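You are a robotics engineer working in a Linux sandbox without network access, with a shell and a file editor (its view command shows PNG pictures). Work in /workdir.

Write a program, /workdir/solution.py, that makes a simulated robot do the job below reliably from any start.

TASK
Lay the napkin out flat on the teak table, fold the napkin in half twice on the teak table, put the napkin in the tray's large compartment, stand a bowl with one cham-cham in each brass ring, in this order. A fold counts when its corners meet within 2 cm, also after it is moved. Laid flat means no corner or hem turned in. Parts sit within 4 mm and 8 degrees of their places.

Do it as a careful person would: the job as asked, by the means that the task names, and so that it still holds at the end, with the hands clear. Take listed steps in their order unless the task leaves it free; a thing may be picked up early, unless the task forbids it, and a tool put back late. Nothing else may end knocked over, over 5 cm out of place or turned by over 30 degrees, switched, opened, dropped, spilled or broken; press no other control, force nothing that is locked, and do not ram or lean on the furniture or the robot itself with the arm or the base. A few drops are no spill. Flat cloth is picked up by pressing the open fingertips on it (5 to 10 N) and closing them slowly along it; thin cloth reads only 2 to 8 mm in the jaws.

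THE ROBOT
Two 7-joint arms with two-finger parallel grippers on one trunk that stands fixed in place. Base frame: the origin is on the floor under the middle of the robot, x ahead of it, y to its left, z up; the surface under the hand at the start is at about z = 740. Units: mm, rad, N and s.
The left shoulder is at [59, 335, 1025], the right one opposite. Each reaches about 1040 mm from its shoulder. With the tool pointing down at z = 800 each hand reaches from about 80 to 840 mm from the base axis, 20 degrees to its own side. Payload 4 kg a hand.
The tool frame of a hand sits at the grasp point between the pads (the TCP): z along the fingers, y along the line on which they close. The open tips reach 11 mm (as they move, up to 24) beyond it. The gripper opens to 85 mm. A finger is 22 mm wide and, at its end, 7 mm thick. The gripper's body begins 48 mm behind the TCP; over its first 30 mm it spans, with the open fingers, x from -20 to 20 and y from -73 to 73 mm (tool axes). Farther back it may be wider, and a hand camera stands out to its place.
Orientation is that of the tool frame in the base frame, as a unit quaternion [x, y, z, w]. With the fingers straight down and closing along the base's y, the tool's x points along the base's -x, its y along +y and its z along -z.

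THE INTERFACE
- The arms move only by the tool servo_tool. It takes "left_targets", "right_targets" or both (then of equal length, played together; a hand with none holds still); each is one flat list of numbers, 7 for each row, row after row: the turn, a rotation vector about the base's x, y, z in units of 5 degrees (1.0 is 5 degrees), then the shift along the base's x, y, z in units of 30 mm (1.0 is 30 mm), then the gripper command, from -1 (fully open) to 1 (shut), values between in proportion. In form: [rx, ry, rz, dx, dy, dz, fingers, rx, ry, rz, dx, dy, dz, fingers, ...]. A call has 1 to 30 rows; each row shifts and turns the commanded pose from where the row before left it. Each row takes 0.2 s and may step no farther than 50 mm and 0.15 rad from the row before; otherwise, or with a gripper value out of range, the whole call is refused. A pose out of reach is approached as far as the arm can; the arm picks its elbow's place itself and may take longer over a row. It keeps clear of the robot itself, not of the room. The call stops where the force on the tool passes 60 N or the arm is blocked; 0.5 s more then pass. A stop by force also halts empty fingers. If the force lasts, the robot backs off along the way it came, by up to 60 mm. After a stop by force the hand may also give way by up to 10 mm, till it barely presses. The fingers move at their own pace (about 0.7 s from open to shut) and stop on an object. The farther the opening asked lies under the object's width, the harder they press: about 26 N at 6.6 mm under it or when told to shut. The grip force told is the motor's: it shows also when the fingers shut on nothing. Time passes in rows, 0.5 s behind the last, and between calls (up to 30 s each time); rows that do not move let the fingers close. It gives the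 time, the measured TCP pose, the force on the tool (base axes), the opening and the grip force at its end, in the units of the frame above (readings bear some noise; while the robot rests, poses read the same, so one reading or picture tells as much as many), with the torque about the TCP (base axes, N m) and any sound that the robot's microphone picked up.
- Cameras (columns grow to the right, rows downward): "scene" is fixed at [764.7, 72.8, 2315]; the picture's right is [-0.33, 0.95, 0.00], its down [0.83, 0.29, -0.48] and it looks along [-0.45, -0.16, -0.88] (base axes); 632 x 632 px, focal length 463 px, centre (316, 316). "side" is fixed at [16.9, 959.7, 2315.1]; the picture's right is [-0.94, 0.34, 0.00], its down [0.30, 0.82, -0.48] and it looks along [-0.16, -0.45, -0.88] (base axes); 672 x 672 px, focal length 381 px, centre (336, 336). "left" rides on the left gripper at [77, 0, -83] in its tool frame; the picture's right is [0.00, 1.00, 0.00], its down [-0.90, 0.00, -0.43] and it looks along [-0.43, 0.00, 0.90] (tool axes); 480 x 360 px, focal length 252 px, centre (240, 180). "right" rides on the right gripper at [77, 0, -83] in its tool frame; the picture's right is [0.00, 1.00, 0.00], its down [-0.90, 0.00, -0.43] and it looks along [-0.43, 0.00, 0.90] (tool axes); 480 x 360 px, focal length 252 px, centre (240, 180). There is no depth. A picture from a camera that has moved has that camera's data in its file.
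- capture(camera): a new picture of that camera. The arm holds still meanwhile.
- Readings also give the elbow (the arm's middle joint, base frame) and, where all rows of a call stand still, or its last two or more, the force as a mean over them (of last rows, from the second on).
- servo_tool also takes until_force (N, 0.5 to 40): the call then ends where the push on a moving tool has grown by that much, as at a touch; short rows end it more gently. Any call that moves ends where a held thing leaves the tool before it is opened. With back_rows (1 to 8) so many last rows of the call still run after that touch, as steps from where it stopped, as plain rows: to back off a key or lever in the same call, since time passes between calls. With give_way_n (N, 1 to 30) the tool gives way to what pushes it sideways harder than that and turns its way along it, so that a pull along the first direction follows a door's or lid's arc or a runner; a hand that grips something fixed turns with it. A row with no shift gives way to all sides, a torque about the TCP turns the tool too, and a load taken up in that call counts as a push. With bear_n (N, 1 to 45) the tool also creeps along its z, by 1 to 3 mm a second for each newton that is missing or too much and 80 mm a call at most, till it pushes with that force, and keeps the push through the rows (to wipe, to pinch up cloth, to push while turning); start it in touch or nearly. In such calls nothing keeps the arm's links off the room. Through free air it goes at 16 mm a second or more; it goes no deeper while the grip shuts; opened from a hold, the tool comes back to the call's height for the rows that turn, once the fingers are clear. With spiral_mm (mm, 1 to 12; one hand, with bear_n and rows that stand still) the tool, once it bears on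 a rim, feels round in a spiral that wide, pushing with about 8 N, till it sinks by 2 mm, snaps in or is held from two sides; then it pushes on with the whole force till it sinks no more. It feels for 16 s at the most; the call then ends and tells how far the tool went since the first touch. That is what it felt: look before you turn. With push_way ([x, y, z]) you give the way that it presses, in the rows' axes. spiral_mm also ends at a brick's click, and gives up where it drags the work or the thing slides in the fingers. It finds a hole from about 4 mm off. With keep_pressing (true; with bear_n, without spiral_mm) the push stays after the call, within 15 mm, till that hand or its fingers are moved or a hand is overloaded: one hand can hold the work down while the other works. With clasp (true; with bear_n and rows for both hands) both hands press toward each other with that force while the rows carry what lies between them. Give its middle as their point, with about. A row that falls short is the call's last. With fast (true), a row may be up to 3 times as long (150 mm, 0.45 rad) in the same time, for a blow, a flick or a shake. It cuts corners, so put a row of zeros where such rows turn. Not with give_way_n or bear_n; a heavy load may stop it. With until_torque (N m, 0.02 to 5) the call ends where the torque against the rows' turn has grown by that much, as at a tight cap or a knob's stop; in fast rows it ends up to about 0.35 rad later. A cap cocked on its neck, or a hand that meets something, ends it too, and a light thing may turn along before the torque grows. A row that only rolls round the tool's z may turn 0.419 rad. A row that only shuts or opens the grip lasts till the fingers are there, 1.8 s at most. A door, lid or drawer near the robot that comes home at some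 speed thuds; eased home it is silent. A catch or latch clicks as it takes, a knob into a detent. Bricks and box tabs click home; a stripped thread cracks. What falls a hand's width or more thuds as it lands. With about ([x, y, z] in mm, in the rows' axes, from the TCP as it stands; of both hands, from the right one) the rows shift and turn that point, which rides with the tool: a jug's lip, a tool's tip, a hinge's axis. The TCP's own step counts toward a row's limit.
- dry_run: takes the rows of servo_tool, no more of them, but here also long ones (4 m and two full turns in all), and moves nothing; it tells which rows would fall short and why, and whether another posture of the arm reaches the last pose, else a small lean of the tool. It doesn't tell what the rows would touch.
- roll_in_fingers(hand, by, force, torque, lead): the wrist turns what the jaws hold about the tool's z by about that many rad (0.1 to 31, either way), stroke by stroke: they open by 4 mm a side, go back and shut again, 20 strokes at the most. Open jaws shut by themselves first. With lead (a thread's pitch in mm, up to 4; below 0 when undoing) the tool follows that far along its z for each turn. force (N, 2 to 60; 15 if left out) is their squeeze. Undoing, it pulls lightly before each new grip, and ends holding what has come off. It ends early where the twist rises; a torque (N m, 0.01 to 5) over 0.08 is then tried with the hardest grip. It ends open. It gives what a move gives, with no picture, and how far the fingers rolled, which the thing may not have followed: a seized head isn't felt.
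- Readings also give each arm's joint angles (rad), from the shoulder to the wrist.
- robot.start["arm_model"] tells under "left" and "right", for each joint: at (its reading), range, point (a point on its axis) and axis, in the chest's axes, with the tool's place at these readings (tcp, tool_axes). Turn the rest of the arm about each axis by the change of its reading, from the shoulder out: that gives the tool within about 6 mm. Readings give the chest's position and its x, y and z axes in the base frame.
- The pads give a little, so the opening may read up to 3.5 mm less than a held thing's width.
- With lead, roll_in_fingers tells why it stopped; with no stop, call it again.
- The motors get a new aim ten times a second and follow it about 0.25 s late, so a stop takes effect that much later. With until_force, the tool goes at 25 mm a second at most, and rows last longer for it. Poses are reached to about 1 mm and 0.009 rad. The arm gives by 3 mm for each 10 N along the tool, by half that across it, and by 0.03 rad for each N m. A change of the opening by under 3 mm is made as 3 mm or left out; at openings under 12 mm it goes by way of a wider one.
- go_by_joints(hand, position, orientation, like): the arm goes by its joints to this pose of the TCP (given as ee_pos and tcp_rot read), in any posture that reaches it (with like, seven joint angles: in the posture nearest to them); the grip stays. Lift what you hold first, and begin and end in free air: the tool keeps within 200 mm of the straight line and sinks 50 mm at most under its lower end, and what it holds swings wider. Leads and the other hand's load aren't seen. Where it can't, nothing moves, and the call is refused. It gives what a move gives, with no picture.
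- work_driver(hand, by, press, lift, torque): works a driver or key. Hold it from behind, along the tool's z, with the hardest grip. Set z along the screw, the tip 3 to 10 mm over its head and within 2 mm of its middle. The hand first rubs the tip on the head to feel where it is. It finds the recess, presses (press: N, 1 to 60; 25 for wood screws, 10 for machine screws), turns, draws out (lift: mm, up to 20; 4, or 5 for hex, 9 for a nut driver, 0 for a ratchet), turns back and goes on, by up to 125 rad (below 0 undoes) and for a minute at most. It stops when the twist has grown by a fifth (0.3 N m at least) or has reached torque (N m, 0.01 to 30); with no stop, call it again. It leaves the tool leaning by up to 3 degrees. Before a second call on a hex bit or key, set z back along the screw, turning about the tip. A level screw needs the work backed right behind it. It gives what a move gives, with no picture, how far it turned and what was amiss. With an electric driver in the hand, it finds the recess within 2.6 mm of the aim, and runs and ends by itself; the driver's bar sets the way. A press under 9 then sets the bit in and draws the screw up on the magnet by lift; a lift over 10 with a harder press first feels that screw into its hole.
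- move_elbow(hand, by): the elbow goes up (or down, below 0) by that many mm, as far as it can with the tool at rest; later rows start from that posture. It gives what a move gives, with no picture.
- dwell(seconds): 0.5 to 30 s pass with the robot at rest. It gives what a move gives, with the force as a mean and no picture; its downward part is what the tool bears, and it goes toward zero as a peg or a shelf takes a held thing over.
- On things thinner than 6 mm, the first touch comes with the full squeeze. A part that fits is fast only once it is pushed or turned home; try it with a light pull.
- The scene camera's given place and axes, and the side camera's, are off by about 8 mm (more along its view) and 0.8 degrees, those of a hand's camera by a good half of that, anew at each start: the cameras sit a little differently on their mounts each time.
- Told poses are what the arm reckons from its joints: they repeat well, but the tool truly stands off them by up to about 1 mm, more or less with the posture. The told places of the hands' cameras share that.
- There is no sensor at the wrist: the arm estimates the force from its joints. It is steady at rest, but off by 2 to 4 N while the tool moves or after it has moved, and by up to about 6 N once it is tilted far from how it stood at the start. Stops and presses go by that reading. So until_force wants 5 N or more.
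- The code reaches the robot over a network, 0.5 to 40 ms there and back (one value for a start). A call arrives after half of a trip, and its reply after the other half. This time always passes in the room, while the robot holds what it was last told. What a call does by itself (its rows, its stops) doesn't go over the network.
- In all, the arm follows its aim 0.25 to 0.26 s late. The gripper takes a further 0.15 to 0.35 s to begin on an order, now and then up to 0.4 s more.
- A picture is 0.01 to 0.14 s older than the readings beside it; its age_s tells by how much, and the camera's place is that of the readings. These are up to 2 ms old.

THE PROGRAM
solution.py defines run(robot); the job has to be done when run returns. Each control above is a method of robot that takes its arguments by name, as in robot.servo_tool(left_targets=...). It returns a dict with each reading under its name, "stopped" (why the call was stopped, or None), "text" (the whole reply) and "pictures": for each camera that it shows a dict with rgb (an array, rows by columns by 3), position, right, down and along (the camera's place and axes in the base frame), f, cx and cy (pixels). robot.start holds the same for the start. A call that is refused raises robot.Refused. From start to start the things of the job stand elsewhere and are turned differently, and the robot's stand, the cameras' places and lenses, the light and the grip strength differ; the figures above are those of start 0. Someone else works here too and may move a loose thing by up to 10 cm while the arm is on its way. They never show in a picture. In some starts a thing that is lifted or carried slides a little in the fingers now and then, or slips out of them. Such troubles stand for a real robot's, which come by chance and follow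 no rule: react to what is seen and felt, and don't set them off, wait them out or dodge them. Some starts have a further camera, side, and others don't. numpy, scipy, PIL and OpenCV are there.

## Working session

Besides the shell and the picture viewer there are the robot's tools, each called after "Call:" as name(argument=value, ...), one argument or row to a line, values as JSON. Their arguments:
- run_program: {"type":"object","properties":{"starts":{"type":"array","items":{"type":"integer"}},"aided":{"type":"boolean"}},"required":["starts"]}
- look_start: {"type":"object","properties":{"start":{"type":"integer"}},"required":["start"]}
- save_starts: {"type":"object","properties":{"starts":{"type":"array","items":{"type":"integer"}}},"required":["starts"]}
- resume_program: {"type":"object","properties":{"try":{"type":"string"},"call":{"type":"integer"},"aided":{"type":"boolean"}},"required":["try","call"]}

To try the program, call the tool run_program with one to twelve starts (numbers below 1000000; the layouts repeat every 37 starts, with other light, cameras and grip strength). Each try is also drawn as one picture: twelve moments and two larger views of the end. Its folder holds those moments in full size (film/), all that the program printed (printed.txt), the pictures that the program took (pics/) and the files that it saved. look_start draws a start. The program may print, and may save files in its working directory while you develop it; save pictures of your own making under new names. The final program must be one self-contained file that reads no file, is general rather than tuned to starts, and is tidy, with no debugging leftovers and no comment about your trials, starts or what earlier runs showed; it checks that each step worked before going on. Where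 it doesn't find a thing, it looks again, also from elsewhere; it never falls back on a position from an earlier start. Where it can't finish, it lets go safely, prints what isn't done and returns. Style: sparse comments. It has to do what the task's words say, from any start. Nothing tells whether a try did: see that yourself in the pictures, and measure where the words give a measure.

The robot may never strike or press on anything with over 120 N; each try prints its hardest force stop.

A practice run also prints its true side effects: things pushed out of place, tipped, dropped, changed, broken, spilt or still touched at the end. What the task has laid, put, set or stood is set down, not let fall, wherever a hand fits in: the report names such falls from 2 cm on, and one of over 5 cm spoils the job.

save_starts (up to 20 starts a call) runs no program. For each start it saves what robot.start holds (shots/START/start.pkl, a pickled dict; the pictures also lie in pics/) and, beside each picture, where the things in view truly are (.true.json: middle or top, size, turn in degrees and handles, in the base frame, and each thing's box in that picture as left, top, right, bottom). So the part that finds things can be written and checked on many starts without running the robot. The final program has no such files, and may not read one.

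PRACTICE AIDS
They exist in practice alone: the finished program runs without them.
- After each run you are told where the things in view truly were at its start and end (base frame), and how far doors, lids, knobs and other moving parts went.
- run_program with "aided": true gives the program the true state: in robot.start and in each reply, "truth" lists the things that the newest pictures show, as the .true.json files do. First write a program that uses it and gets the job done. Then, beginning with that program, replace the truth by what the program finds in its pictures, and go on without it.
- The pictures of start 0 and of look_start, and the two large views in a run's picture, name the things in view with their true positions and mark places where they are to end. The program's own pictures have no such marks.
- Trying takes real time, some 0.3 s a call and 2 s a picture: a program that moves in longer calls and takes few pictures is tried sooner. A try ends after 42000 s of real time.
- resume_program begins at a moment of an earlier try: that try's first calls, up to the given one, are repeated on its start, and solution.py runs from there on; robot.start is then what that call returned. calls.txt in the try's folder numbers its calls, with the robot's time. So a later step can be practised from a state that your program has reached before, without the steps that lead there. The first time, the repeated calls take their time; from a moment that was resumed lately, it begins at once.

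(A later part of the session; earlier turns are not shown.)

```bash
cd /workdir && cat dev/p2.py dev/p3.py
```

```text
# ---------------------------------------------------------------- arms

def pose(xy, z, yaw, width, lean=(0, 0)):
    """Place of the fingertips, turn about the vertical, lean of the fingers toward x and y (degrees), and opening."""
    return np.array([xy[0], xy[1], z, yaw, lean[0], lean[1], width], float)


def changed(p, shift=(0, 0), z=None, width=None):
    return pose(p[:2] + shift, p[2] if z is None else z, p[3], p[6] if width is None else width, p[4:6])


def tool_frame(p):
    turn = Rotation.from_rotvec(np.radians([p[5], -p[4], 0])) * Rotation.from_euler('z', p[3], degrees=True) * DOWN
    beyond = np.sqrt(57 ** 2 - (p[6] / 2 - 6.3) ** 2) - 32.7
    return p[:3] - beyond * turn.apply([0, 0, 1]), turn


def posture(hand, p):
    """Joint angles for a pose with the elbow up, or None where the pose is out of easy reach."""
    tcp, turn = tool_frame(p)
    fingers = turn.apply([0, 0, 1])
    wrist = tcp - WRIST * fingers - SHOULDER[hand]
    span = norm(wrist)
    if not 265 < span < 716:
        return None
    upper = np.arccos(wrist[2] / span) - np.arccos((UPPER_ARM ** 2 + span ** 2 - FOREARM ** 2) / (2 * UPPER_ARM * span))
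    elbow = np.arccos((span ** 2 - UPPER_ARM ** 2 - FOREARM ** 2) / (2 * UPPER_ARM * FOREARM))
    bend = np.arccos(np.clip(np.append(np.sin(upper + elbow) * unit(wrist[:2]), np.cos(upper + elbow)) @ fingers, -1, 1))
    if bend > np.radians(107):
        return None
    swing, roll = SIDE[hand] * np.radians([heading(wrist), p[3] - heading(wrist)])
    return np.array([-swing, upper, 0, elbow, 0, bend, np.pi - roll])


def reaches(hand, p):
    return posture(hand, p) is not None


def leaned(hand, p, along=None, most=66):
    """The pose with the least extra lean that brings it into reach."""
    along = unit(p[:2] - SHOULDER[hand][:2]) if along is None else along
    for lean in sorted(range(-most, most + 1, 2), key=abs):
        tried = pose(p, p[2], p[3], p[6], p[4:6] + lean * along)
        if reaches(hand, tried):
            return tried
    raise Trouble(f'a place is out of the {hand} hand\'s reach')


def yaws(hand, xy, yaw, period):
    """All turns of that kind that the wrist can take at this place."""
    outward = heading(np.asarray(xy[:2]) - SHOULDER[hand][:2])
    return [turn for turn in yaw % period + np.arange(-720, 720, period) if 12 < SIDE[hand] * (turn - outward) < 348]


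def nearest(values, to):
    return min(values, key=lambda value: norm(value - to))


def view(hand, at, distance, yaw):
    """An open hand whose camera has this point in the clear part of its picture, as steeply as the arm allows."""
    outward = unit(at[:2] - SHOULDER[hand][:2])
    for lean in sorted(range(-30, 67, 3), key=abs):
        p = pose((0, 0), 0, yaw, OPEN, lean * outward - 10 * way(yaw))
        tcp, turn = tool_frame(p)
        p[:3] = at - turn.apply(CAMERA_AT + distance * np.array([-0.174, 0, 0.985])) - tcp
        if reaches(hand, p):
            return p
    raise Trouble(f'the {hand} camera cannot get a place into view')


def aside(hand):
    return leaned(hand, pose((300, 620 * SIDE[hand]), 1030, 100 * SIDE[hand], OPEN))


def foremost(p):
    """How far ahead the hand's camera, fingers or wrist come."""
    tcp, turn = tool_frame(p)
    return tcp[0] + max(turn.apply([CAMERA_AT, (0, 45, 0), (0, -45, 0), (0, 0, -150), (0, 0, -WRIST)])[:, 0] + (32, 20, 20, 55, 55))


def gap_between(first, second):
    """Room between two upright hands, each taken as discs for its wrist, camera and knuckles."""
    radii = np.array([54, 42, 25, 25])
    discs = [p[:2] + np.array([(0, 0), -77 * way(p[3]), 38 * way(p[3] + 90), 38 * way(p[3] - 90)]) for p in (first, second)]
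    return (np.linalg.norm(discs[0][:, None] - discs[1], axis=-1) - radii - radii[:, None]).min()


class Arms:
    """Both arms, moved through poses. A leg maps hands to poses; it may also give a step (mm) and a least count of rows."""

    def __init__(self, robot):
        self.robot, self.reading = robot, dict(robot.start)
        self.offsets = {hand: mount_offset(robot.start['pictures'][hand]) for hand in HANDS}
        self.pose = {hand: self.measured(hand, OPEN) for hand in HANDS}
        self.drift, self.wall = {}, np.inf

    def measured(self, hand, width):
        turn, tcp = Rotation.from_quat(self.reading[hand + '_tcp_rot']), np.array(self.reading[hand + '_ee_pos'])
        fingers = turn.apply([0, 0, 1])
        p = pose((0, 0), 0, 0, width, np.degrees(np.arccos(np.clip(-fingers[2], -1, 1))) * unit(fingers[:2]))
        origin, unturned = tool_frame(p)
        yaw = np.degrees((turn * unturned.inv()).as_rotvec() @ -fingers)
        rough = heading(tcp - WRIST * fingers - SHOULDER[hand])
        rough += SIDE[hand] * (180 - np.degrees(self.reading[hand + '_joint angles'][6]))
        p[:4] = *(tcp - origin), yaw + 360 * round((rough - yaw) / 360)
        return p

    def width(self, hand):
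        return self.reading[hand + '_grip_width']

    def force(self, hand):
        return np.array(self.reading[hand + '_ft_force'])

    def look(self, hand, past_fingers=False):
        return Shot(self.robot.capture(camera=hand)['pictures'][hand], self.offsets[hand], past_fingers)

    def move(self, *legs, rest=0):
        hands = [hand for hand in HANDS if any(hand in leg for leg in legs)]
        path = [{hand: self.pose[hand] for hand in hands}]
        for leg in legs:
            start = path[-1]
            change = {hand: leg.get(hand, start[hand]) - start[hand] for hand in hands}
            shift = max(norm(tool_frame(start[hand] + change[hand])[0] - tool_frame(start[hand])[0]) for hand in hands)
            turn = max(abs(change[hand][3]) + norm(change[hand][4:6]) for hand in hands)
            count = int(np.ceil(max(leg.get('rows', 1), shift / leg.get('step', 43), turn / 8.4)))
            path += [{hand: start[hand] + change[hand] * (k + 1) / count for hand in hands} for k in range(count)]
        if any(foremost(p) > max(self.wall, foremost(path[0][hand])) for poses in path for hand, p in poses.items()):
            raise Trouble('a hand would come too near the wall')
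        path += path[-1:] * rest
        for first in range(0, len(path) - 1, 30):
            self.play(path[first:first + 31])
        self.drift.update({hand: 0.7 * (self.reading[hand + '_ee_pos'] - tool_frame(p)[0]).clip(-5, 5)
                           for hand, p in path[-1].items() if rest and p[2] > CLOTH + 20})

    def play(self, path):
        rows = {}
        for hand in path[0]:
            frames = [tool_frame(poses[hand]) for poses in path]
            frames[0] = frames[0][0] + self.drift.pop(hand, 0), frames[0][1]
            rows[hand + '_targets'] = [
                float(value) for (here, turn), (there, new_turn), poses in zip(frames, frames[1:], path[1:])
                for value in (*(new_turn * turn.inv()).as_rotvec(degrees=True) / 5, *(there - here) / 30,
                              np.clip(1 - 2 * poses[hand][6] / OPEN, -1, 1))]
        self.follow(path[-1], self.robot.servo_tool, **rows)

    def follow(self, targets, control, **arguments):
        try:
            self.reading.update(control(**arguments))
        except self.robot.Refused as refusal:
            raise Trouble(f'a move was refused: {refusal}') from None
        short = any(norm(tool_frame(p)[0] - self.reading[hand + '_ee_pos']) > 12 for hand, p in targets.items())
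        if short or self.reading['stopped'] or 'out of reach' in self.reading['text']:
            self.pose.update({hand: self.measured(hand, p[6]) for hand, p in targets.items()})
            raise Trouble(self.reading['stopped'] or 'a hand fell short')
        self.pose.update(targets)

    def route(self, start, targets):
        """Legs along straight lines, leaning where the way leaves easy reach."""
        count = 1 + int(max(norm(p[:3] - start[hand][:3]) for hand, p in targets.items()) / 130)
        return [{hand: leaned(hand, start[hand] + (p - start[hand]) * (k + 1) / count) for hand, p in targets.items()}
                for k in range(count)]

    def travel(self, targets):
        """Takes empty hands over all that is on the table. A hand with no target steps aside."""
        targets = {hand: targets.get(hand, aside(hand)) for hand in HANDS}

        def high(poses):
            return {hand: leaned(hand, changed(p, z=max(p[2], CLEAR))) for hand, p in poses.items()}

        if min(p[2] for p in self.pose.values()) < CLEAR - 1:
            self.move(high(self.pose))
        above = high(targets)
        try:
            self.move(*self.route(self.pose, above), rest=1)
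            astray = [hand for hand in HANDS if abs(self.reading[hand + '_joint angles'][2]) > 1.5]
        except Trouble:
            astray = sorted(HANDS, key=lambda hand: SIDE[hand] * (self.pose[hand][1] - above[hand][1]))
        for hand in astray:
            tcp, turn = tool_frame(above[hand])
            self.drift.pop(hand, None)
            self.follow({hand: above[hand]}, self.robot.go_by_joints, hand=hand, position=tcp.tolist(),
                        orientation=turn.as_quat().tolist(), like=posture(hand, above[hand]).tolist())
        if astray or min(p[2] for p in targets.values()) < CLEAR:
            self.move(targets, rest=2)


# ---------------------------------------------------------------- the table

class Scene:
    """What was last seen on the teak table."""

    def __init__(self, arms):
        self.arms = arms
        self.table = self.tray = self.plate = self.napkin = None
        self.bowls, self.shots, self.serving = [], [], False

    def look_pair(self, centre, spread, distance):
        self.arms.travel({hand: view(hand, np.array([centre[0], centre[1] + spread * side, TABLE]), distance, 90 * side)
                          for hand, side in SIDE.items()})
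        return [self.arms.look(hand) for hand in HANDS]

    def look_at(self, hand, at, distance, yaw=None):
        """A plan of the level of this point, from a camera above it."""
        if yaw is None:
            yaw = nearest(yaws(hand, at, self.arms.pose[hand][3], 10), self.arms.pose[hand][3])
        self.arms.travel({hand: view(hand, at, distance, yaw)})
        return Plan([self.arms.look(hand)], at[2], at, 0.5 * distance, distance / 300)

    def look_wide(self, centre):
        self.shots += self.look_pair((np.clip(centre[0] - 60, 450, 640), np.clip(centre[1], -280, 330)), 300, 500)

    def find_top(self):
        """Looks down from above the table's middle, as far as that is known, until the middle stays where it is."""
        first = [Shot(self.arms.robot.start['pictures'][hand], self.arms.offsets[hand]) for hand in HANDS]
        aim = None
        for blind in ((600, 0), (600, -250), (600, 300), (450, 0)):
            self.table = find_table(Plan(self.shots + first, TABLE, (600, 0), (500, 900), 4))
            centre = blind if self.table is None else self.table.mean(0)
            if aim is not None and norm(np.subtract(centre, aim)) < 90:
                return
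            aim = centre
            self.look_wide(aim)
        if self.table is None:
            raise Trouble('the teak table cannot be found')

    def survey(self):
        self.shots = []
        for shift in ((0, 0), (-120, 50), (120, -50)):
            if self.table is None:
                self.find_top()
            else:
                self.look_wide(self.table.mean(0) + shift)
            self.arms.wall = self.table[1, 0] + 5
            near = self.table.mean(0) - (70, 0) + shift if self.napkin is None or any(shift) else self.napkin
            self.shots += self.look_pair(near, 95, 340)
            missing = self.take_stock()
            if not missing:
                return
        raise Trouble(f'{missing} cannot be found')

    def take_stock(self):
        """Finds the things in the survey's shots; tells what is missing."""
        area = self.table.mean(0), (self.table[1] - self.table[0]) / 2 + 30, 1.5
        plan = Plan(self.shots, TRAY_RIM, *area)
        tray, plates = find_tray(plan, inside(self.table, plan.xy, 20)), find_dishes(plan, PLATE_RADIUS, inside(self.table, plan.xy, 30))
        if tray is None or not plates:
            return 'the tray' if plates else 'the plate'
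        self.tray, self.plate = tray, plates[0]
        plan = Plan(self.shots, TABLE + BOWL_HEIGHT, *area)
        bowls = find_dishes(plan, BOWL_RADIUS, inside(self.table, plan.xy, 15) & ~plan.within(self.plate, 90))
        bowls = [bowl for bowl in bowls if self.serving or not inside(tray, bowl)]
        if len(bowls) < 2:
            return 'a bowl'
        self.bowls = bowls[:2]
        plan = Plan(self.shots, CLOTH, *area)
        try:
            self.napkin = Cloth(plan, self.off_dishes(plan)).centre
        except Trouble:
            return 'the napkin'

    def dishes(self):
        return [(self.plate, PLATE_RADIUS)] + [(bowl, BOWL_RADIUS) for bowl in self.bowls]

    def off_dishes(self, plan):
        return np.all([inside(self.table, plan.xy, -20)] + [~plan.within(c, radius + 6) for c, radius in self.dishes()], 0)

    def disturbed(self, shots, cloth):
        """Whether a dish or the tray shows where there was none."""
        for z, radius, known in ((PLATE_RIM, PLATE_RADIUS, [self.plate]), (TABLE + BOWL_HEIGHT, BOWL_RADIUS, self.bowls)):
            plan = Plan(shots, z, self.napkin, 300, 1.5)
            allowed = inside(self.table, plan.xy, 20) & ~inside(self.tray, plan.xy) & (cloth.plan.at(cloth.mask, plan.xy) < 0.5)
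            found = find_dishes(plan, radius, allowed & (radius == PLATE_RADIUS or ~plan.within(self.plate, 90)))
            if any(norm(nearest(known, centre) - centre) > 25 for centre in found):
                return True
        return (plan.teal & inside(self.table, plan.xy) & ~inside(self.tray, plan.xy, -25)).sum() * plan.scale ** 2 > 1500

    def look_at_napkin(self, shots=None):
        for distance in (340, 340, 440, 520, 340):
            if distance > 500:
                self.survey()
            shots = shots or self.look_pair(self.napkin, 0.28 * distance, distance)
            with contextlib.suppress(Trouble):
                plan = Plan(shots, CLOTH, self.napkin, 260, 1.0)
                cloth = Cloth(plan, self.off_dishes(plan))
                self.napkin = cloth.centre
                if cloth.whole:
                    if self.disturbed(shots, cloth):
                        self.survey()
                    return cloth
            shots = None
        raise Trouble('the napkin cannot be seen whole')

    def floor(self, xy):
        if inside(self.tray, xy):
            return TRAY_FLOOR
        return PLATE_FLOOR if norm(xy - self.plate) < PLATE_RADIUS - 10 else TABLE

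    def free(self, xy, margin):
        """Whether a place is this far from the table's edges, the dishes and the tray's walls."""
        low, high = self.tray
        compartment = np.array([(high[0] - TRAY_SIZE[1], low[1]), high])
        return (inside(self.table, xy, margin) and all(norm(xy - centre) > radius + margin for centre, radius in self.dishes())
                and (not inside(self.tray, xy, -margin) or inside(compartment, xy, margin + 6)))

    def free_spot(self, bowl, hands, near, leftmost=-np.inf):
        """The free place nearest to a point where these hands can stand and take this bowl."""
        spots = np.mgrid[tuple(slice(low + 65, high - 65, 10) for low, high in self.table.T)].reshape(2, -1).T
        good = ~inside(self.tray, spots, -70) & (spots[:, 1] > leftmost)
        others = [dish for dish in self.dishes() if norm(dish[0] - bowl) > 30]
        for centre, radius in others + ([] if inside(self.tray, self.napkin) else [(self.napkin, 130)]):
            good &= np.linalg.norm(spots - centre, axis=1) > radius + BOWL_RADIUS + 25
        for hand in hands:
            good &= abs(np.linalg.norm(spots - SHOULDER[hand][:2], axis=1) - 485) < 205
        if not good.any():
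            raise Trouble('there is no free place for a bowl')
        return nearest(spots[good], near)


def inside(box, xy, margin=0):
    return ((xy > box[0] + margin) & (xy < box[1] - margin)).all(-1)


def nearer_hand(xy):
    return 'left' if xy[1] > 0 else 'right'


# ---------------------------------------------------------------- bowls and sweets

class Server:
    """Moves the dishes and the cham-chams."""

    def __init__(self, scene):
        self.scene, self.arms = scene, scene.arms
        self.rings, self.taken_from = [], {}

    def find_bowl(self, hand, index, yaw=None):
        """Looks into a bowl and notes its place; tells how many cham-chams it holds."""
        bowls = self.scene.bowls
        for distance in (210, 380, 210):
            rim = self.scene.floor(bowls[index]) + BOWL_HEIGHT
            plan = self.scene.look_at(hand, np.append(bowls[index], rim), distance, yaw)
            found = find_dishes(plan, BOWL_RADIUS, ~plan.within(bowls[1 - index], 50) & ~plan.within(self.scene.plate, 70))
            if found:
                moved, bowls[index] = norm(found[0] - bowls[index]), found[0]
                if moved < 25 and distance < 300:
                    plan = Plan(plan.shots, rim - 14, found[0], 60, 0.8)
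                    return len(find_sweets(plan, plan.within(found[0], 19)))
        raise Trouble('a bowl is not where it was')

    def find_loose_sweet(self):
        """The hand for a cham-cham that is in no bowl, its centre and its heading."""
        scene = self.scene

        def loose(plan):
            allowed = [inside(scene.table, plan.xy)] + [~plan.within(bowl, BOWL_RADIUS + 8) for bowl in scene.bowls]
            return find_sweets(plan, np.all(allowed, 0))

        def places():
            yield scene.plate
            scene.survey()
            plan = Plan(scene.shots, TABLE + 12, scene.table.mean(0), (scene.table[1] - scene.table[0]) / 2, 1.5)
            yield from (centre for centre, _ in loose(plan))
            yield from (scene.plate, *scene.bowls, (scene.plate + np.mean(scene.bowls, 0)) / 2)

        for place in places():
            hand = nearer_hand(place + (0, 100))
            for distance in (270, 190, 190):
                found = loose(scene.look_at(hand, np.append(place, scene.floor(place) + SWEET_HEIGHT / 2), distance))
                if not found:
                    break
                centre, along = min(found, key=lambda sweet: norm(sweet[0] - place))
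                if distance < 200 and norm(centre - place) < 15:
                    return hand, centre, along
                place = centre
        raise Trouble('no loose cham-cham can be found')

    def take(self, hand, grip, squeezed, thickness):
        """Comes down round a thing, grips it and lifts it just clear of the dishes."""
        arms = self.arms
        above = leaned(hand, changed(grip, z=TABLE + 65))
        arms.move({hand: above}, {hand: changed(grip, z=grip[2] + 22), 'step': 22}, {hand: grip, 'step': 11})
        self.taken_from[hand] = grip
        arms.move({hand: changed(grip, width=squeezed), 'rows': 3}, rest=2)
        if abs(arms.width(hand) - thickness) > 4:
            raise Trouble('the grip missed')
        lift = TABLE + CARRY - self.scene.floor(grip[:2])
        arms.move({hand: changed(grip, z=grip[2] + lift, width=squeezed), 'step': 14})

    def carry(self, hand, to):
        arms = self.arms
        thickness = arms.width(hand)
        arms.move(*(dict(leg, step=32) for leg in arms.route(arms.pose, {hand: to})), rest=2)
        if arms.width(hand) < thickness - 2:
            raise Trouble('a thing has slipped out')

    def set_down(self, hand, at):
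        held = self.arms.pose[hand][6]
        self.arms.move({hand: changed(at, z=at[2] + 7, width=held), 'step': 14},
                       {hand: changed(at, width=held), 'step': 4}, rest=2)
        self.taken_from.pop(hand, None)
        self.arms.move({hand: at, 'rows': 3}, {}, {hand: changed(at, z=at[2] + 30), 'step': 15})

    def put_back(self):
        """Returns whatever a hand still holds to where it came from."""
        for hand, grip in list(self.taken_from.items()):
            del self.taken_from[hand]
            held = self.arms.pose[hand]
            if self.arms.width(hand) > held[6] + 1.5:
                height = grip[2] + TABLE + CARRY - self.scene.floor(grip[:2])
                self.arms.move({hand: changed(held, z=height), 'step': 14})
                self.carry(hand, changed(grip, z=height, width=held[6]))
                self.set_down(hand, grip)

    def fill(self, index):
        """Sees to it that a bowl holds a cham-cham."""
        scene, arms = self.scene, self.arms
        if self.find_bowl(nearer_hand(scene.bowls[index]), index):
            return
        hand, centre, along = self.find_loose_sweet()
        bowl = scene.bowls[index]
        yaw = nearest(yaws(hand, centre, along, 180), arms.pose[hand][3])
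        grip = leaned(hand, pose(centre, scene.floor(centre) + 5, yaw, 40), most=16)
        arms.travel({hand: changed(grip, z=CLEAR)})
        self.take(hand, grip, SWEET_WIDTH - 3, SWEET_WIDTH)
        yaw = nearest(yaws(hand, bowl, yaw, 10), yaw)
        self.carry(hand, leaned(hand, changed(arms.pose[hand], bowl + 45 * way(yaw) - centre) + (0, 0, 0, yaw - grip[3], 0, 0, 0)))
        plan = Plan([arms.look(hand)], scene.floor(bowl) + BOWL_HEIGHT, bowl, 90, 0.8)
        found = find_dishes(plan, BOWL_RADIUS, plan.within(bowl, 40))
        if not found:
            raise Trouble('a bowl is not where it was')
        scene.bowls[index] = found[0]
        down = leaned(hand, pose(found[0], scene.floor(bowl) + 9.5, yaw, 34), most=16)
        self.carry(hand, changed(down, z=arms.pose[hand][2], width=arms.pose[hand][6]))
        self.set_down(hand, down)
        if not self.find_bowl(hand, index):
            raise Trouble('the cham-cham is not in the bowl')

    def bowl_grips(self, hand, index, goal):
        """Poses for taking a bowl and for standing it at the goal, leaning alike so that it stays level."""
        scene = self.scene
        others = [dish for k, dish in enumerate(scene.dishes()) if k != index + 1]

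        def options(place, lean):
            for yaw in yaws(hand, place, 0, 15):
                grip = pose(place, scene.floor(place) + 15, yaw, OPEN, lean * way(yaw))
                fingers = [place + side * 46 * way(yaw + 90) for side in (1, -1)]
                free = all(norm(finger - centre) > radius + 13 for finger in fingers for centre, radius in others)
                across = not inside(scene.tray, place) or abs(way(yaw)[0]) > 0.6
                if free and across and reaches(hand, grip) and reaches(hand, changed(grip, z=grip[2] + CARRY)):
                    yield grip

        for lean in sorted(range(-15, 16, 3), key=abs):
            pairs = list(itertools.product(options(scene.bowls[index], lean), options(goal, lean)))
            if pairs:
                return min(pairs, key=lambda pair: abs(pair[0][3] - pair[1][3]) + 0.3 * abs(pair[1][3] - 160 * SIDE[hand]))

    def move_bowl(self, hand, index, goal, ring=None):
        scene, arms = self.scene, self.arms
        grips = self.bowl_grips(hand, index, goal)
        if grips:
            sweets = self.find_bowl(hand, index, grips[0][3])
            grips = self.bowl_grips(hand, index, goal)
        if not grips:
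            raise Trouble('a bowl cannot be gripped')
        grip, down = grips
        arms.travel({hand: changed(grip, z=CLEAR)})
        self.take(hand, grip, 68, 2 * BOWL_RADIUS)
        held = changed(down, z=arms.pose[hand][2], width=68)
        if ring is not None:
            self.carry(hand, leaned(hand, changed(held, 50 * way(held[3]))))
            found = find_rings(Plan([arms.look(hand)], RING_TOP, goal, 85, 0.5))
            if not found or norm(nearest(found, goal) - goal) > 30:
                raise Trouble('a ring is not where it was')
            goal = self.rings[ring] = nearest(found, goal)
        self.carry(hand, changed(held, goal - held[:2]))
        plan = Plan([arms.look(hand, past_fingers=True)], TABLE + CARRY + BOWL_HEIGHT, goal, 60, 0.5)
        seen = plan.peaks(plan.ovals(BOWL_RADIUS, BOWL_RADIUS)[0] * plan.within(goal, 16), 0.3, 50)
        slide = ((seen[0] - goal) @ way(held[3])) * way(held[3]) if seen else 0
        self.set_down(hand, changed(down, goal - slide - down[:2]))
        scene.bowls[index] = goal
        if self.find_bowl(hand, index, down[3]) < sweets:
            raise Trouble('a cham-cham has left its bowl')

    def find_places(self):
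        """Notes the rings; one that a bowl hides is taken to be where it was, unless the tray has moved."""
        scene = self.scene
        middle = np.array([scene.tray[0, 0] + 55, scene.tray[:, 1].mean(), RING_TOP])
        hand = nearer_hand(middle)
        for yaw in (90, 270, 180):
            self.arms.travel({hand: view(hand, middle, 300, yaw * SIDE[hand])})
            rings = find_rings(Plan([self.arms.look(hand)], RING_TOP, middle, (110, 130), 0.6))
            for bowl in scene.bowls:
                if inside(scene.tray, bowl) and all(norm(bowl - ring) > 50 for ring in rings):
                    rings.append(nearest([ring for ring in self.rings if norm(ring - bowl) < 25] or [bowl], bowl))
            if len(rings) == 2:
                self.rings = sorted(rings, key=lambda ring: ring[1])
                return
        raise Trouble('the rings cannot be found')

    def stand(self, index, ring):
        """Takes a bowl to a ring, by way of the table where no hand reaches both, until it sits in its middle."""
        scene = self.scene
        for _ in range(4):
            bowl, goal = scene.bowls[index], self.rings[ring]
            hands = [hand for hand in (nearer_hand(goal), OTHER[nearer_hand(goal)]) if self.bowl_grips(hand, index, goal)]
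            if not hands:
                self.move_bowl(nearer_hand(bowl), index, scene.free_spot(bowl, HANDS, (bowl + goal) / 2))
                continue
            self.move_bowl(hands[0], index, goal, ring)
            if norm(scene.bowls[index] - self.rings[ring]) < 3.2:
                return
        raise Trouble('a bowl does not sit in its ring')

    def serve(self):
        scene = self.scene
        scene.survey()
        for index in (0, 1):
            self.fill(index)
        self.find_places()
        scene.serving = True
        order = min(((0, 1), (1, 0)), key=lambda order: sum(
            np.sqrt(norm(scene.bowls[index] - ring)) for index, ring in zip(order, self.rings)))
        for ring, index in enumerate(order):
            if norm(scene.bowls[index] - self.rings[ring]) > 3.2:
                self.stand(index, ring)
        for ring, index in enumerate(order):
            sweets = self.find_bowl(nearer_hand(self.rings[ring]), index)
            if sweets != 1 or norm(scene.bowls[index] - self.rings[ring]) > 6:
                raise Trouble('a ring is not served')

    def push_plate(self, by):
        """Slides the plate to the left with shut fingers."""
        hand = 'left'
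        plan = self.scene.look_at(hand, np.append(self.scene.plate, PLATE_RIM), 300, 180)
        found = find_dishes(plan, PLATE_RADIUS)
        if not found or norm(found[0] - self.scene.plate) > 15:
            raise Trouble('the plate is not where it was')
        start = leaned(hand, pose(found[0] - (0, PLATE_RADIUS + 17), TABLE + 7, 180, 0))
        end = leaned(hand, changed(start, (0, by + 9)))
        self.arms.travel({hand: changed(start, z=CLEAR)})
        self.arms.move({hand: changed(start, z=TABLE + 35)}, {hand: start, 'step': 14}, {hand: end, 'step': 5}, {},
                       {hand: changed(end, (0, -8)), 'step': 8})
        self.scene.plate = found[0] + (0, by)
```

```bash
cd /workdir && cat dev/p4.py
```

```text
# ---------------------------------------------------------------- the napkin

def raised(poses, by, width=None, **pace):
    return dict({hand: changed(p, z=p[2] + by, width=width) for hand, p in poses.items()}, **pace)


def upright(hand, p):
    """The pose, leaning only so that both fingertips stay equally high, with their lowest edge at its height."""
    p = leaned(hand, p, way(p[3]), 2 * int(20 - norm(p[4:6]) / 2))
    return changed(p, z=p[2] + FINGER / 2 * abs(tool_frame(p)[1].as_matrix()[2, 0]))


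def first_possible(plan, options):
    for option in options[:-1]:
        with contextlib.suppress(Trouble):
            return plan(*option)
    return plan(*options[-1])


class Hold:
    """The hands that hold the napkin, moved as one."""

    def __init__(self, grips):
        self.centre = np.mean([p[:2] for p in grips.values()], 0)
        self.grips = {hand: changed(p, -self.centre) for hand, p in grips.items()}

    def but(self, wider=0.0, turn=0.0, splay=0.0):
        """The same hold, with the hands farther apart, turned, or leaning toward their own sides."""
        spin = np.array([way(turn), way(turn + 90)])
        return Hold({hand: pose((p[:2] + wider * unit(p[:2])) @ spin, 0, p[3] + turn, 0, p[4:6] @ spin - (0, SIDE[hand] * splay))
                     for hand, p in self.grips.items()})

    def at(self, xy, height, width=0, step=30):
        leg = {'step': step}
        for hand, p in self.grips.items():
            p = changed(p, xy, CLOTH + height, width)
            p[3] = nearest(yaws(hand, p, p[3], 5), p[3])
            leg[hand] = leaned(hand, p)
            leg[hand][2] += FINGER / 2 * np.sin(np.radians(norm(leg[hand][4:6]))) + width / 2 * abs(tool_frame(leg[hand])[1].as_matrix()[2, 1])
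            if height < 10:
                with contextlib.suppress(Trouble):
                    leg[hand] = upright(hand, p)
        return leg

    def laying(self, end, ahead, hanging, brush, low):
        """Legs that brush the hanging edge along the table, so that it trails, and lay the rest after it."""
        curve = ((0.85, hanging - 20), (0.62, 0.72 * hanging), (0.42, 0.54 * hanging), (0.26, 0.33 * hanging), (0.15, 0.15 * hanging))
        return [self.at(end - (0.85 * hanging + 15 + brush) * ahead, hanging + 14),
                *(self.at(end - (left * hanging + 15) * ahead, height, step=22) for left, height in curve),
                self.at(end - 15 * ahead, low, step=14), self.at(end, low, step=9)]

    def releasing(self, end, ahead, drag):
        """Legs that set the pinches down, draw the corners out of them, and slide on until the cloth behind is smooth."""
        wide = self.but(wider=26)
        return [self.at(end, -1.5, step=7), {}, *(self.but(wider=width / 2).at(end, -1.5, width) for width in range(7, 43, 7)), {}, {},
                wide.at(end, -1.5, 42, step=4), wide.at(end + drag * ahead, -1.5, 42, step=8), {}, wide.at(end + drag * ahead, 60, 42)]


def by_corners(half, hands=HANDS):
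    return Hold({hand: pose((0, half * SIDE[hand]), 0, 180 * SIDE[hand], 0) for hand in hands})


class Folder:
    """Spreads, folds and stows the napkin."""

    def __init__(self, scene, server):
        self.scene, self.arms, self.server = scene, scene.arms, server
        self.pushed, self.pulls, self.straight, self.misses, self.folded = 0.0, 0, 0, 0, False

    @property
    def front(self):
        """Where the near hem of the flat napkin is to lie."""
        return max(self.scene.table[0, 0] + 35, min(300, self.scene.table[1, 0] - 470))

    def room(self, centre, radius):
        """How wide a lane a dish leaves for the napkin beside the tray."""
        beside = self.front - 40 - radius < centre[0] < self.front + NAPKIN + 60 + radius
        return centre[1] - radius - self.scene.tray[1, 1] if beside else np.inf

    @property
    def lane(self):
        return self.scene.tray[1, 1] + min(LANE + 25, *(self.room(*dish) for dish in self.scene.dishes())) / 2

    @property
    def middle(self):
        return np.array([self.front + NAPKIN / 2, self.lane])

    @property
    def compartment(self):
        low, high = self.scene.tray
        return np.array([high[0] - (high[1] - low[1]) / 2, (low[1] + high[1]) / 2])

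    def clear_lane(self):
        """Tells whether anything had to be moved."""
        scene, moved = self.scene, False
        for index, bowl in enumerate(scene.bowls):
            if self.room(bowl, BOWL_RADIUS) < LANE - 12:
                hand = nearer_hand(bowl + (0, 200))
                spot = scene.free_spot(bowl, [hand], bowl, scene.tray[1, 1] + LANE + 15 + BOWL_RADIUS)
                self.server.move_bowl(hand, index, spot)
                moved = True
        by = min(LANE - self.room(scene.plate, PLATE_RADIUS), 40 - self.pushed)
        if by > 12:
            self.server.push_plate(by)
            self.pushed, moved = self.pushed + by, True
        return moved

    def grip(self, hand, spot, yaw, width, lean=(0, 0)):
        """A pose with both fingertips on the cloth, clear of the dishes and the tray's walls."""
        tips = [spot + side * (width / 2 + 4) * way(yaw + 90) for side in (1, -1)]
        if not all(self.scene.free(tip, 11) for tip in tips) or not any(abs(turn - yaw) < 1 for turn in yaws(hand, spot, yaw, 360)):
            raise Trouble('the fingers have no room')
        p = pose(spot, CLOTH + self.scene.floor(spot) - TABLE, yaw, width, lean)
        if width:
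            return upright(hand, p)
        p = leaned(hand, p, most=30)
        return changed(p, z=p[2] + FINGER / 2 * np.sin(np.radians(norm(p[4:6]))))

    def hover(self, grips):
        self.arms.travel({hand: leaned(hand, changed(grip, z=CLEAR)) for hand, grip in grips.items()})

    def centred(self, hand, grip):
        """The grip, shifted so that the stripe below the hand runs midway between the fingers."""
        plan = Plan([self.arms.look(hand, past_fingers=True)], CLOTH, grip, 40, 0.5)
        return changed(grip, plan.stripe(grip[:2], way(grip[3] + 90)) - grip[:2])

    def press(self, grips, force):
        """Sets the fingertips on the cloth; gives the poses at which they bear with this force."""
        arms = self.arms
        pressed = {hand: changed(grip, z=grip[2] - 0.33 * force) for hand, grip in grips.items()}
        arms.move(raised(pressed, 28), rest=2)
        unloaded = {hand: arms.force(hand)[2] for hand in grips}
        arms.move(raised(pressed, 6, step=12), pressed, rest=2)
        for hand in grips:
            missing = force - (arms.force(hand)[2] - unloaded[hand])
            pressed[hand] = changed(pressed[hand], z=pressed[hand][2] - np.clip(0.3 * missing, -4, 2) * (abs(missing) > 2))
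        return pressed

    def pinch(self, grips, still=None):
        """Presses the open fingertips on the cloth and closes them along it. Still tells on which side a tip stays put."""
        arms, pressed = self.arms, self.press(grips, PRESS)
        opening = max(grip[6] for grip in grips.values())
        legs = [{hand: changed(p, done * opening / 2 * still[hand] if still else 0, width=(1 - done) * opening)
                 for hand, p in pressed.items()} for done in np.linspace(0, 1, int(opening / 6.5) + 1)]
        arms.move(*legs, rest=2)
        for _ in range(3):
            if max(arms.width(hand) for hand in grips) > 3.2:
                arms.move(legs[-1], rest=2)
        arms.move(raised(legs[-1], 8, step=8), rest=1)
        self.check_hold(grips)
        arms.move(raised(legs[-1], 25, step=9))

    def check_hold(self, hands):
        if min(map(self.arms.width, hands)) < 1:
            raise Trouble('the fingers do not hold the cloth')

    def hems(self, cloth):
        """Pairs of tips for the two hands, those most like the ends of the near hem first."""
        pairs = []
        for first, second in itertools.permutations(cloth.corners, 2):
            chord, arc = first.place - second.place, (second.index - first.index) % len(cloth.outline)
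            if 110 < norm(chord) < NAPKIN + 25 and chord[1] > 0.2 * norm(chord) and arc < 0.55 * len(cloth.outline):
                cost = abs(arc - NAPKIN) / 150 + 0.8 * (1 - unit(chord)[1]) + 0.001 * (first.place + second.place)[0]
                pairs.append((cost - first.likeness - second.likeness, {'left': first, 'right': second}))
        return [tips for _, tips in sorted(pairs, key=lambda pair: pair[0])]

    def corner_grip(self, hand, tip, yaw):
        """A pinch that closes along the hem from this tip toward the other hand."""
        side = heading(tip.inward) + 45 * SIDE[hand]
        return self.grip(hand, tip.place + 14 * way(side) + FIRST_STRIPE * way(side - 90 * SIDE[hand]), yaw, PINCH)

    def corner_grips(self, tips):
        """Pinches for two tips, or None where the hands cannot make them."""
        square = heading(tips['left'].place - tips['right'].place) - 90
        askew = {hand: wrapped(heading(tip.inward) + 45 * SIDE[hand] - square) for hand, tip in tips.items()}
        for most in (40, 25):
            with contextlib.suppress(Trouble):
                grips = {hand: self.corner_grip(hand, tip, square + np.clip(askew[hand], -most, most) + 180 * SIDE[hand])
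                         for hand, tip in tips.items()}
                if max(map(abs, askew.values())) < most + 20 and gap_between(*grips.values()) > 30:
                    return grips

    def pinch_corners(self, grips):
        self.hover(grips)
        self.pinch(grips, {hand: way(grip[3] + 90 * SIDE[hand]) for hand, grip in grips.items()})

    def pulling(self, tips):
        """Where shut fingers start and end that slide two tips apart, or None where the hands cannot do it."""
        scene, starts, ends = self.scene, {}, {}
        along = unit(unit(tips['left'].place - tips['right'].place) + (0, 0.5))
        half = (NAPKIN / 2 - 12) * along
        middle = (tips['left'].place + tips['right'].place) / 2 + 12 * left_of(along)
        middle = np.array([np.clip(middle[0], scene.table[0, 0] + 40 + abs(half[0]), self.front + 220),
                           np.clip(middle[1], self.lane - 145 + half[1], self.lane + 145 - half[1])])
        with contextlib.suppress(Trouble):
            for hand, tip in tips.items():
                spots = [tip.place + depth * tip.inward for depth in (14, 24, 34, 44)]
                spot = next((spot for spot in spots if scene.free(spot, 16)), spots[0])
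                turn = wrapped(heading(along) - 90 - 45 * SIDE[hand] - heading(tip.inward))
                end = middle + SIDE[hand] * half + spot - spots[0]
                yaw = nearest(yaws(hand, end, heading(tip.inward) + turn + 90, 180), 210 * SIDE[hand])
                starts[hand] = self.grip(hand, spot, nearest(yaws(hand, spot, yaw - turn, 5), yaw - turn), 0)
                ends[hand] = self.grip(hand, end, yaw, 0)
            if gap_between(*starts.values()) > 8:
                return starts, ends

    def pull_apart(self, starts, ends):
        self.hover(starts)
        pressed = self.press(starts, 6)
        ends = {hand: changed(ends[hand], z=ends[hand][2] + pressed[hand][2] - starts[hand][2]) for hand in HANDS}
        self.arms.move(pressed, dict(ends, step=9), {}, raised(ends, 30, step=15))

    def stretch(self, half, xy, height):
        """Takes the hands apart until the cloth between them is just taut."""
        pulls = []
        while half < NAPKIN / 2 - 8:
            half += 4
            self.arms.move(by_corners(half).at(xy, height))
            self.check_hold(HANDS)
            pulls.append((self.arms.force('right')[1] - self.arms.force('left')[1]) / 2)
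            tension = pulls[-1] - min(2.2, np.median(pulls[:-1] or [2.2]))
            if tension > 2.3:
                return by_corners(half + (0.6 - tension) / 1.2)
        return by_corners(half)

    def spreading(self, hold, turn, brush):
        """Legs that turn the hanging napkin and lay it out with its held hem leading."""
        ahead = way(180 + turn)
        end = self.middle + (NAPKIN / 2 - 34) * ahead
        start = end - (0.85 * HANGING + 15 + brush) * ahead
        if start[0] > self.arms.wall - 120:
            raise Trouble('the wall is too near')
        turned = [hold.but(turn=done * turn, splay=done * 14 * bool(turn)) for done in (0.33, 0.67, 1)]
        legs = [hold.at(self.middle + (k + 1) / 3 * (start - self.middle), NAPKIN + 10, step=22) for k, hold in enumerate(turned)]
        return [*legs, {'rows': 3}, *turned[-1].laying(end, ahead, HANGING, brush, 4), *turned[-1].releasing(end, ahead, 20)]

    def spread(self, grips, turn):
        """Hangs the napkin up by two tips and lays it out. Turned, it lies with a side hem toward the robot."""
        self.pinch_corners(grips)
        left, right = (self.arms.pose[hand][:2] for hand in HANDS)
        half, self.scene.napkin = np.clip(norm(left - right) / 2 - 6, 72, 93), self.middle
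        self.arms.move(by_corners(half).at((0.35 * (left + right)[0] + 0.3 * self.middle[0], self.lane), 150),
                       by_corners(half).at(self.middle, NAPKIN + 20, step=36))
        hold = self.stretch(half, self.middle, NAPKIN + 20)
        ways = [(hold, side, brush) for side in (turn, -turn) for brush in (170, 130, 90, 60) if brush <= {0: 170, -90: 130, 90: 90}[side]]
        self.arms.move(*first_possible(self.spreading, ways))

    def toss(self, cloth):
        """Takes the napkin by its best tip and draws it out, so that it lies in a new way."""
        options = []
        for tip, hand in itertools.product(cloth.corners, HANDS):
            for yaw in yaws(hand, tip.place, heading(tip.inward) + 225 * SIDE[hand], 360):
                with contextlib.suppress(Trouble):
                    options.append((abs(abs(yaw) - 180) / 900 - tip.likeness, {hand: self.corner_grip(hand, tip, yaw)}))
        options = [grips for _, grips in sorted(options, key=lambda option: option[0])]
        for hand, yaw in itertools.product(HANDS, (180, 90)):
            with contextlib.suppress(Trouble):
                options.append({hand: self.grip(hand, cloth.centre, yaw * SIDE[hand], PINCH)})
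        if not options:
            raise Trouble('the napkin offers no place to pinch')
        grips = options[self.misses % len(options)]
        self.pinch_corners(grips)
        self.draw_out(*grips)

    def draw_out(self, hand):
        """Drags the napkin aslant by one tip, so that a hem from it trails toward the other hand."""
        hold, ahead = by_corners(0, [hand]), way(180 - 38 * SIDE[hand])
        end = np.array([self.front + 40, self.lane + 105 * SIDE[hand]])
        self.scene.napkin, self.folded = self.middle + (50, 0), False
        self.arms.move({OTHER[hand]: aside(OTHER[hand]), hand: leaned(hand, changed(self.arms.pose[hand], z=CLOTH + 250))})
        self.arms.move(*first_possible(hold.laying, [(end, ahead, hanging, 60, 4) for hanging in (330, 250, 170)]), *hold.releasing(end, ahead, 10))

    def let_go(self):
        """Lays down cloth that is still held up."""
        arms = self.arms
        hands = [hand for hand, p in arms.pose.items() if p[6] < 1 and arms.width(hand) > 0.6 and p[2] > CLOTH + 40]
        if len(hands) == 1:
            self.draw_out(*hands)
        elif hands:
            self.scene.napkin = self.middle
            hold = Hold(arms.pose)
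            arms.move(hold.at(self.middle + (80, 0), arms.pose['left'][2] - CLOTH), hold.at(self.middle - (100, 0), 14))

    def open_up(self, cloth):
        """Takes one step toward a flat napkin. A hem hangs straight below a true corner, and the next hang is by that hem."""
        for tips in self.hems(cloth)[:4] if self.misses < 2 and not self.folded else ():
            grips, pull = self.corner_grips(tips), self.pulling(tips)
            chord = norm(tips['left'].place - tips['right'].place)
            heaped = cloth.area < 0.5 * NAPKIN ** 2 and chord < 280
            if pull and self.pulls < (heaped if grips else 2):
                self.pulls += 1
                return self.pull_apart(*pull)
            if grips:
                clean = all(tip.clean for tip in tips.values()) or chord > 296 and min(tip.square for tip in tips.values()) > 0.65
                self.pulls, self.straight = 0, self.straight + 1 if clean and self.straight < 2 else 0
                return self.spread(grips, 0 if self.straight else 90 * SIDE[max(HANDS, key=lambda hand: tips[hand].likeness)])
        self.pulls = 0
        self.toss(cloth)

    def attempt(self, step, cloth):
        """Takes a step, recovers if need be, and looks at what came of it."""
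        try:
            step(cloth)
            self.misses = 0
        except Trouble as trouble:
            self.misses += 1
            recover(self, trouble)
        return self.scene.look_at_napkin()

    def lay_flat(self):
        self.scene.survey()
        cloth = self.scene.look_at_napkin(None if self.clear_lane() else self.scene.shots[-2:])
        for _ in range(12):
            off = cloth.centre - self.middle
            if cloth.lies_flat() and off[0] < 50 and abs(off[1]) < 40 and abs(cloth.skew()) < 20 and self.misses < 3:
                return cloth
            cloth = self.attempt(self.open_up, cloth)
            if self.clear_lane():
                cloth = self.scene.look_at_napkin()
        raise Trouble('the napkin does not lie flat')

    def fold(self, grips, turn, end, ahead):
        """Lifts the napkin by its middle line, so that the halves hang together, and lays them down."""
        hold, self.folded, self.scene.napkin = Hold(grips), True, end - NAPKIN / 4 * ahead
        lift, hold = hold.at(hold.centre, HALF_HANGING + 28, step=20), hold.but(turn=turn)
        start, *legs = hold.laying(end, ahead, HALF_HANGING, 110, 13)
        self.arms.move(lift, dict(raised({hand: start[hand] for hand in HANDS}, 14), step=20), {'rows': 4}, start, *legs)
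        self.arms.move(dict(hold.at(end + 12 * ahead, 13, 24), rows=2), {}, {}, hold.at(end + 43 * ahead, 12, 24, step=12),
                       hold.at(end + 43 * ahead, 60, 24))

    def fold_first(self, cloth):
        near_right, far_right, far_left, near_left = cloth.quadrangle()
        along = unit(far_right + far_left - near_right - near_left)
        middles = {'left': (near_left + far_left) / 2, 'right': (near_right + far_right) / 2}
        grips = {}
        for hand, side in SIDE.items():
            yaw = heading(along) + 90 * side
            grips[hand] = self.grip(hand, middles[hand] - 15 * way(yaw), yaw, PINCH)
        self.hover(grips)
        grips = {hand: self.centred(hand, grip) for hand, grip in grips.items()}
        self.pinch(grips)
        self.fold(grips, -heading(along), np.array([self.front + 50, self.lane]), way(180))

    def fold_second(self, cloth):
        """One hand raises both layers at the crease; the other takes the ridge that this draws up to the open side."""
        near_right, far_right, far_left, near_left = cloth.quadrangle()
        out, far = left_of(unit(near_right + far_right - far_left - near_left)), nearer_hand(cloth.centre)
        near = OTHER[far]
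        grips = {near: self.grip(near, (near_right + near_left) / 2 + 24 * out, heading(out), PINCH, 30 * out),
                 far: self.grip(far, (far_right + far_left) / 2 - 24 * out, heading(out) + 180 * SIDE[far], 60)}
        self.hover(grips)
        grips = {hand: self.centred(hand, grip) for hand, grip in grips.items()}
        self.pinch({near: grips[near]})
        self.arms.move(raised({near: grips[near]}, RIDGE, 0, step=12), rest=2)
        self.peek(far)
        astride = {far: grips[far]}
        self.arms.move(raised(astride, 40), raised(astride, 3, step=14), raised(astride, 3, 0, rows=6), rest=2)
        self.check_hold(HANDS)
        end = np.array([min(self.compartment[0] + 8, 645), self.scene.tray[1, 1] + 75])
        self.fold(grips, -heading(out), end, way(-90))

    def peek(self, hand):
        pass

    def stow(self, cloth):
        """Scoops up the second crease and draws the napkin over the rim into the large compartment."""
        corners = cloth.quadrangle()
        crease = unit(corners[1] - corners[0])
        spot, end = corners[:2].mean(0) - 8 * crease + 12 * left_of(crease), self.compartment + (-8, -56)
        hand = min(HANDS, key=lambda hand: max(norm(place - SHOULDER[hand][:2]) for place in (spot, end)))
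        grips = {hand: self.grip(hand, spot, heading(crease) + 180 * SIDE[hand], 40) + (0, 0, 0.5, 0, *(7 * left_of(crease)), 0)}
        self.hover(grips)
        self.pinch(grips, {hand: left_of(crease)})
        hold, self.scene.napkin = by_corners(0, [hand]), self.compartment
        self.arms.move(hold.at((end[0], self.scene.tray[1, 1]), 42, step=12), hold.at(end + (0, 40), 36, step=16), hold.at(end, 14, step=10))
        self.arms.move(dict(hold.at(end - (0, 10), 14, 24), rows=2), {}, {}, hold.at(end - (0, 24), 20, 24, step=8),
                       hold.at(end - (0, 40), 26, 24, step=8), hold.at(end - (0, 40), 70, 24))

    def stowed(self, cloth):
        return cloth.measures(NAPKIN / 2, NAPKIN / 2, 30) and abs(cloth.outline - self.compartment).max() < 106

    def fold_and_stow(self):
        cloth = self.lay_flat()
        states = (Cloth.lies_flat, lambda cloth: cloth.measures(NAPKIN / 2, NAPKIN, 16),
                  lambda cloth: cloth.measures(NAPKIN / 2, NAPKIN / 2, 22), self.stowed)
        for step, before, after in zip((self.fold_first, self.fold_second, self.stow), states, states[1:]):
            for _ in range(3):
                cloth = self.attempt(step, cloth)
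                if after(cloth) or not before(cloth):
                    break
            if not after(cloth):
                raise Trouble('the napkin does not lie as it should')


def recover(folder, trouble):
    """Sets down what the hands hold and opens them."""
    print('Trying again:', trouble)
    arms = folder.arms
    for step in (folder.server.put_back, folder.let_go):
        with contextlib.suppress(Trouble):
            step()
    for hand in HANDS:
        with contextlib.suppress(Trouble):
            p = arms.pose[hand]
            if p[6] < OPEN:
                arms.move({hand: changed(p, z=p[2] + 3, width=min(OPEN, max(p[6], arms.width(hand) + 12, 34))), 'rows': 2}, rest=2)


def run(robot):
    scene = Scene(Arms(robot))
    server = Server(scene)
    folder = Folder(scene, server)
    for job, tries, name in ((folder.fold_and_stow, TRIES, 'the napkin is not folded twice and in the tray'),
                             (server.serve, 8, 'the bowls are not in the rings with a cham-cham each')):
        for _ in range(tries):
            try:
                job()
                break
            except Trouble as trouble:
                recover(folder, trouble)
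        else:
            print('Not done:', name)
    with contextlib.suppress(Trouble):
        scene.arms.travel({})
```

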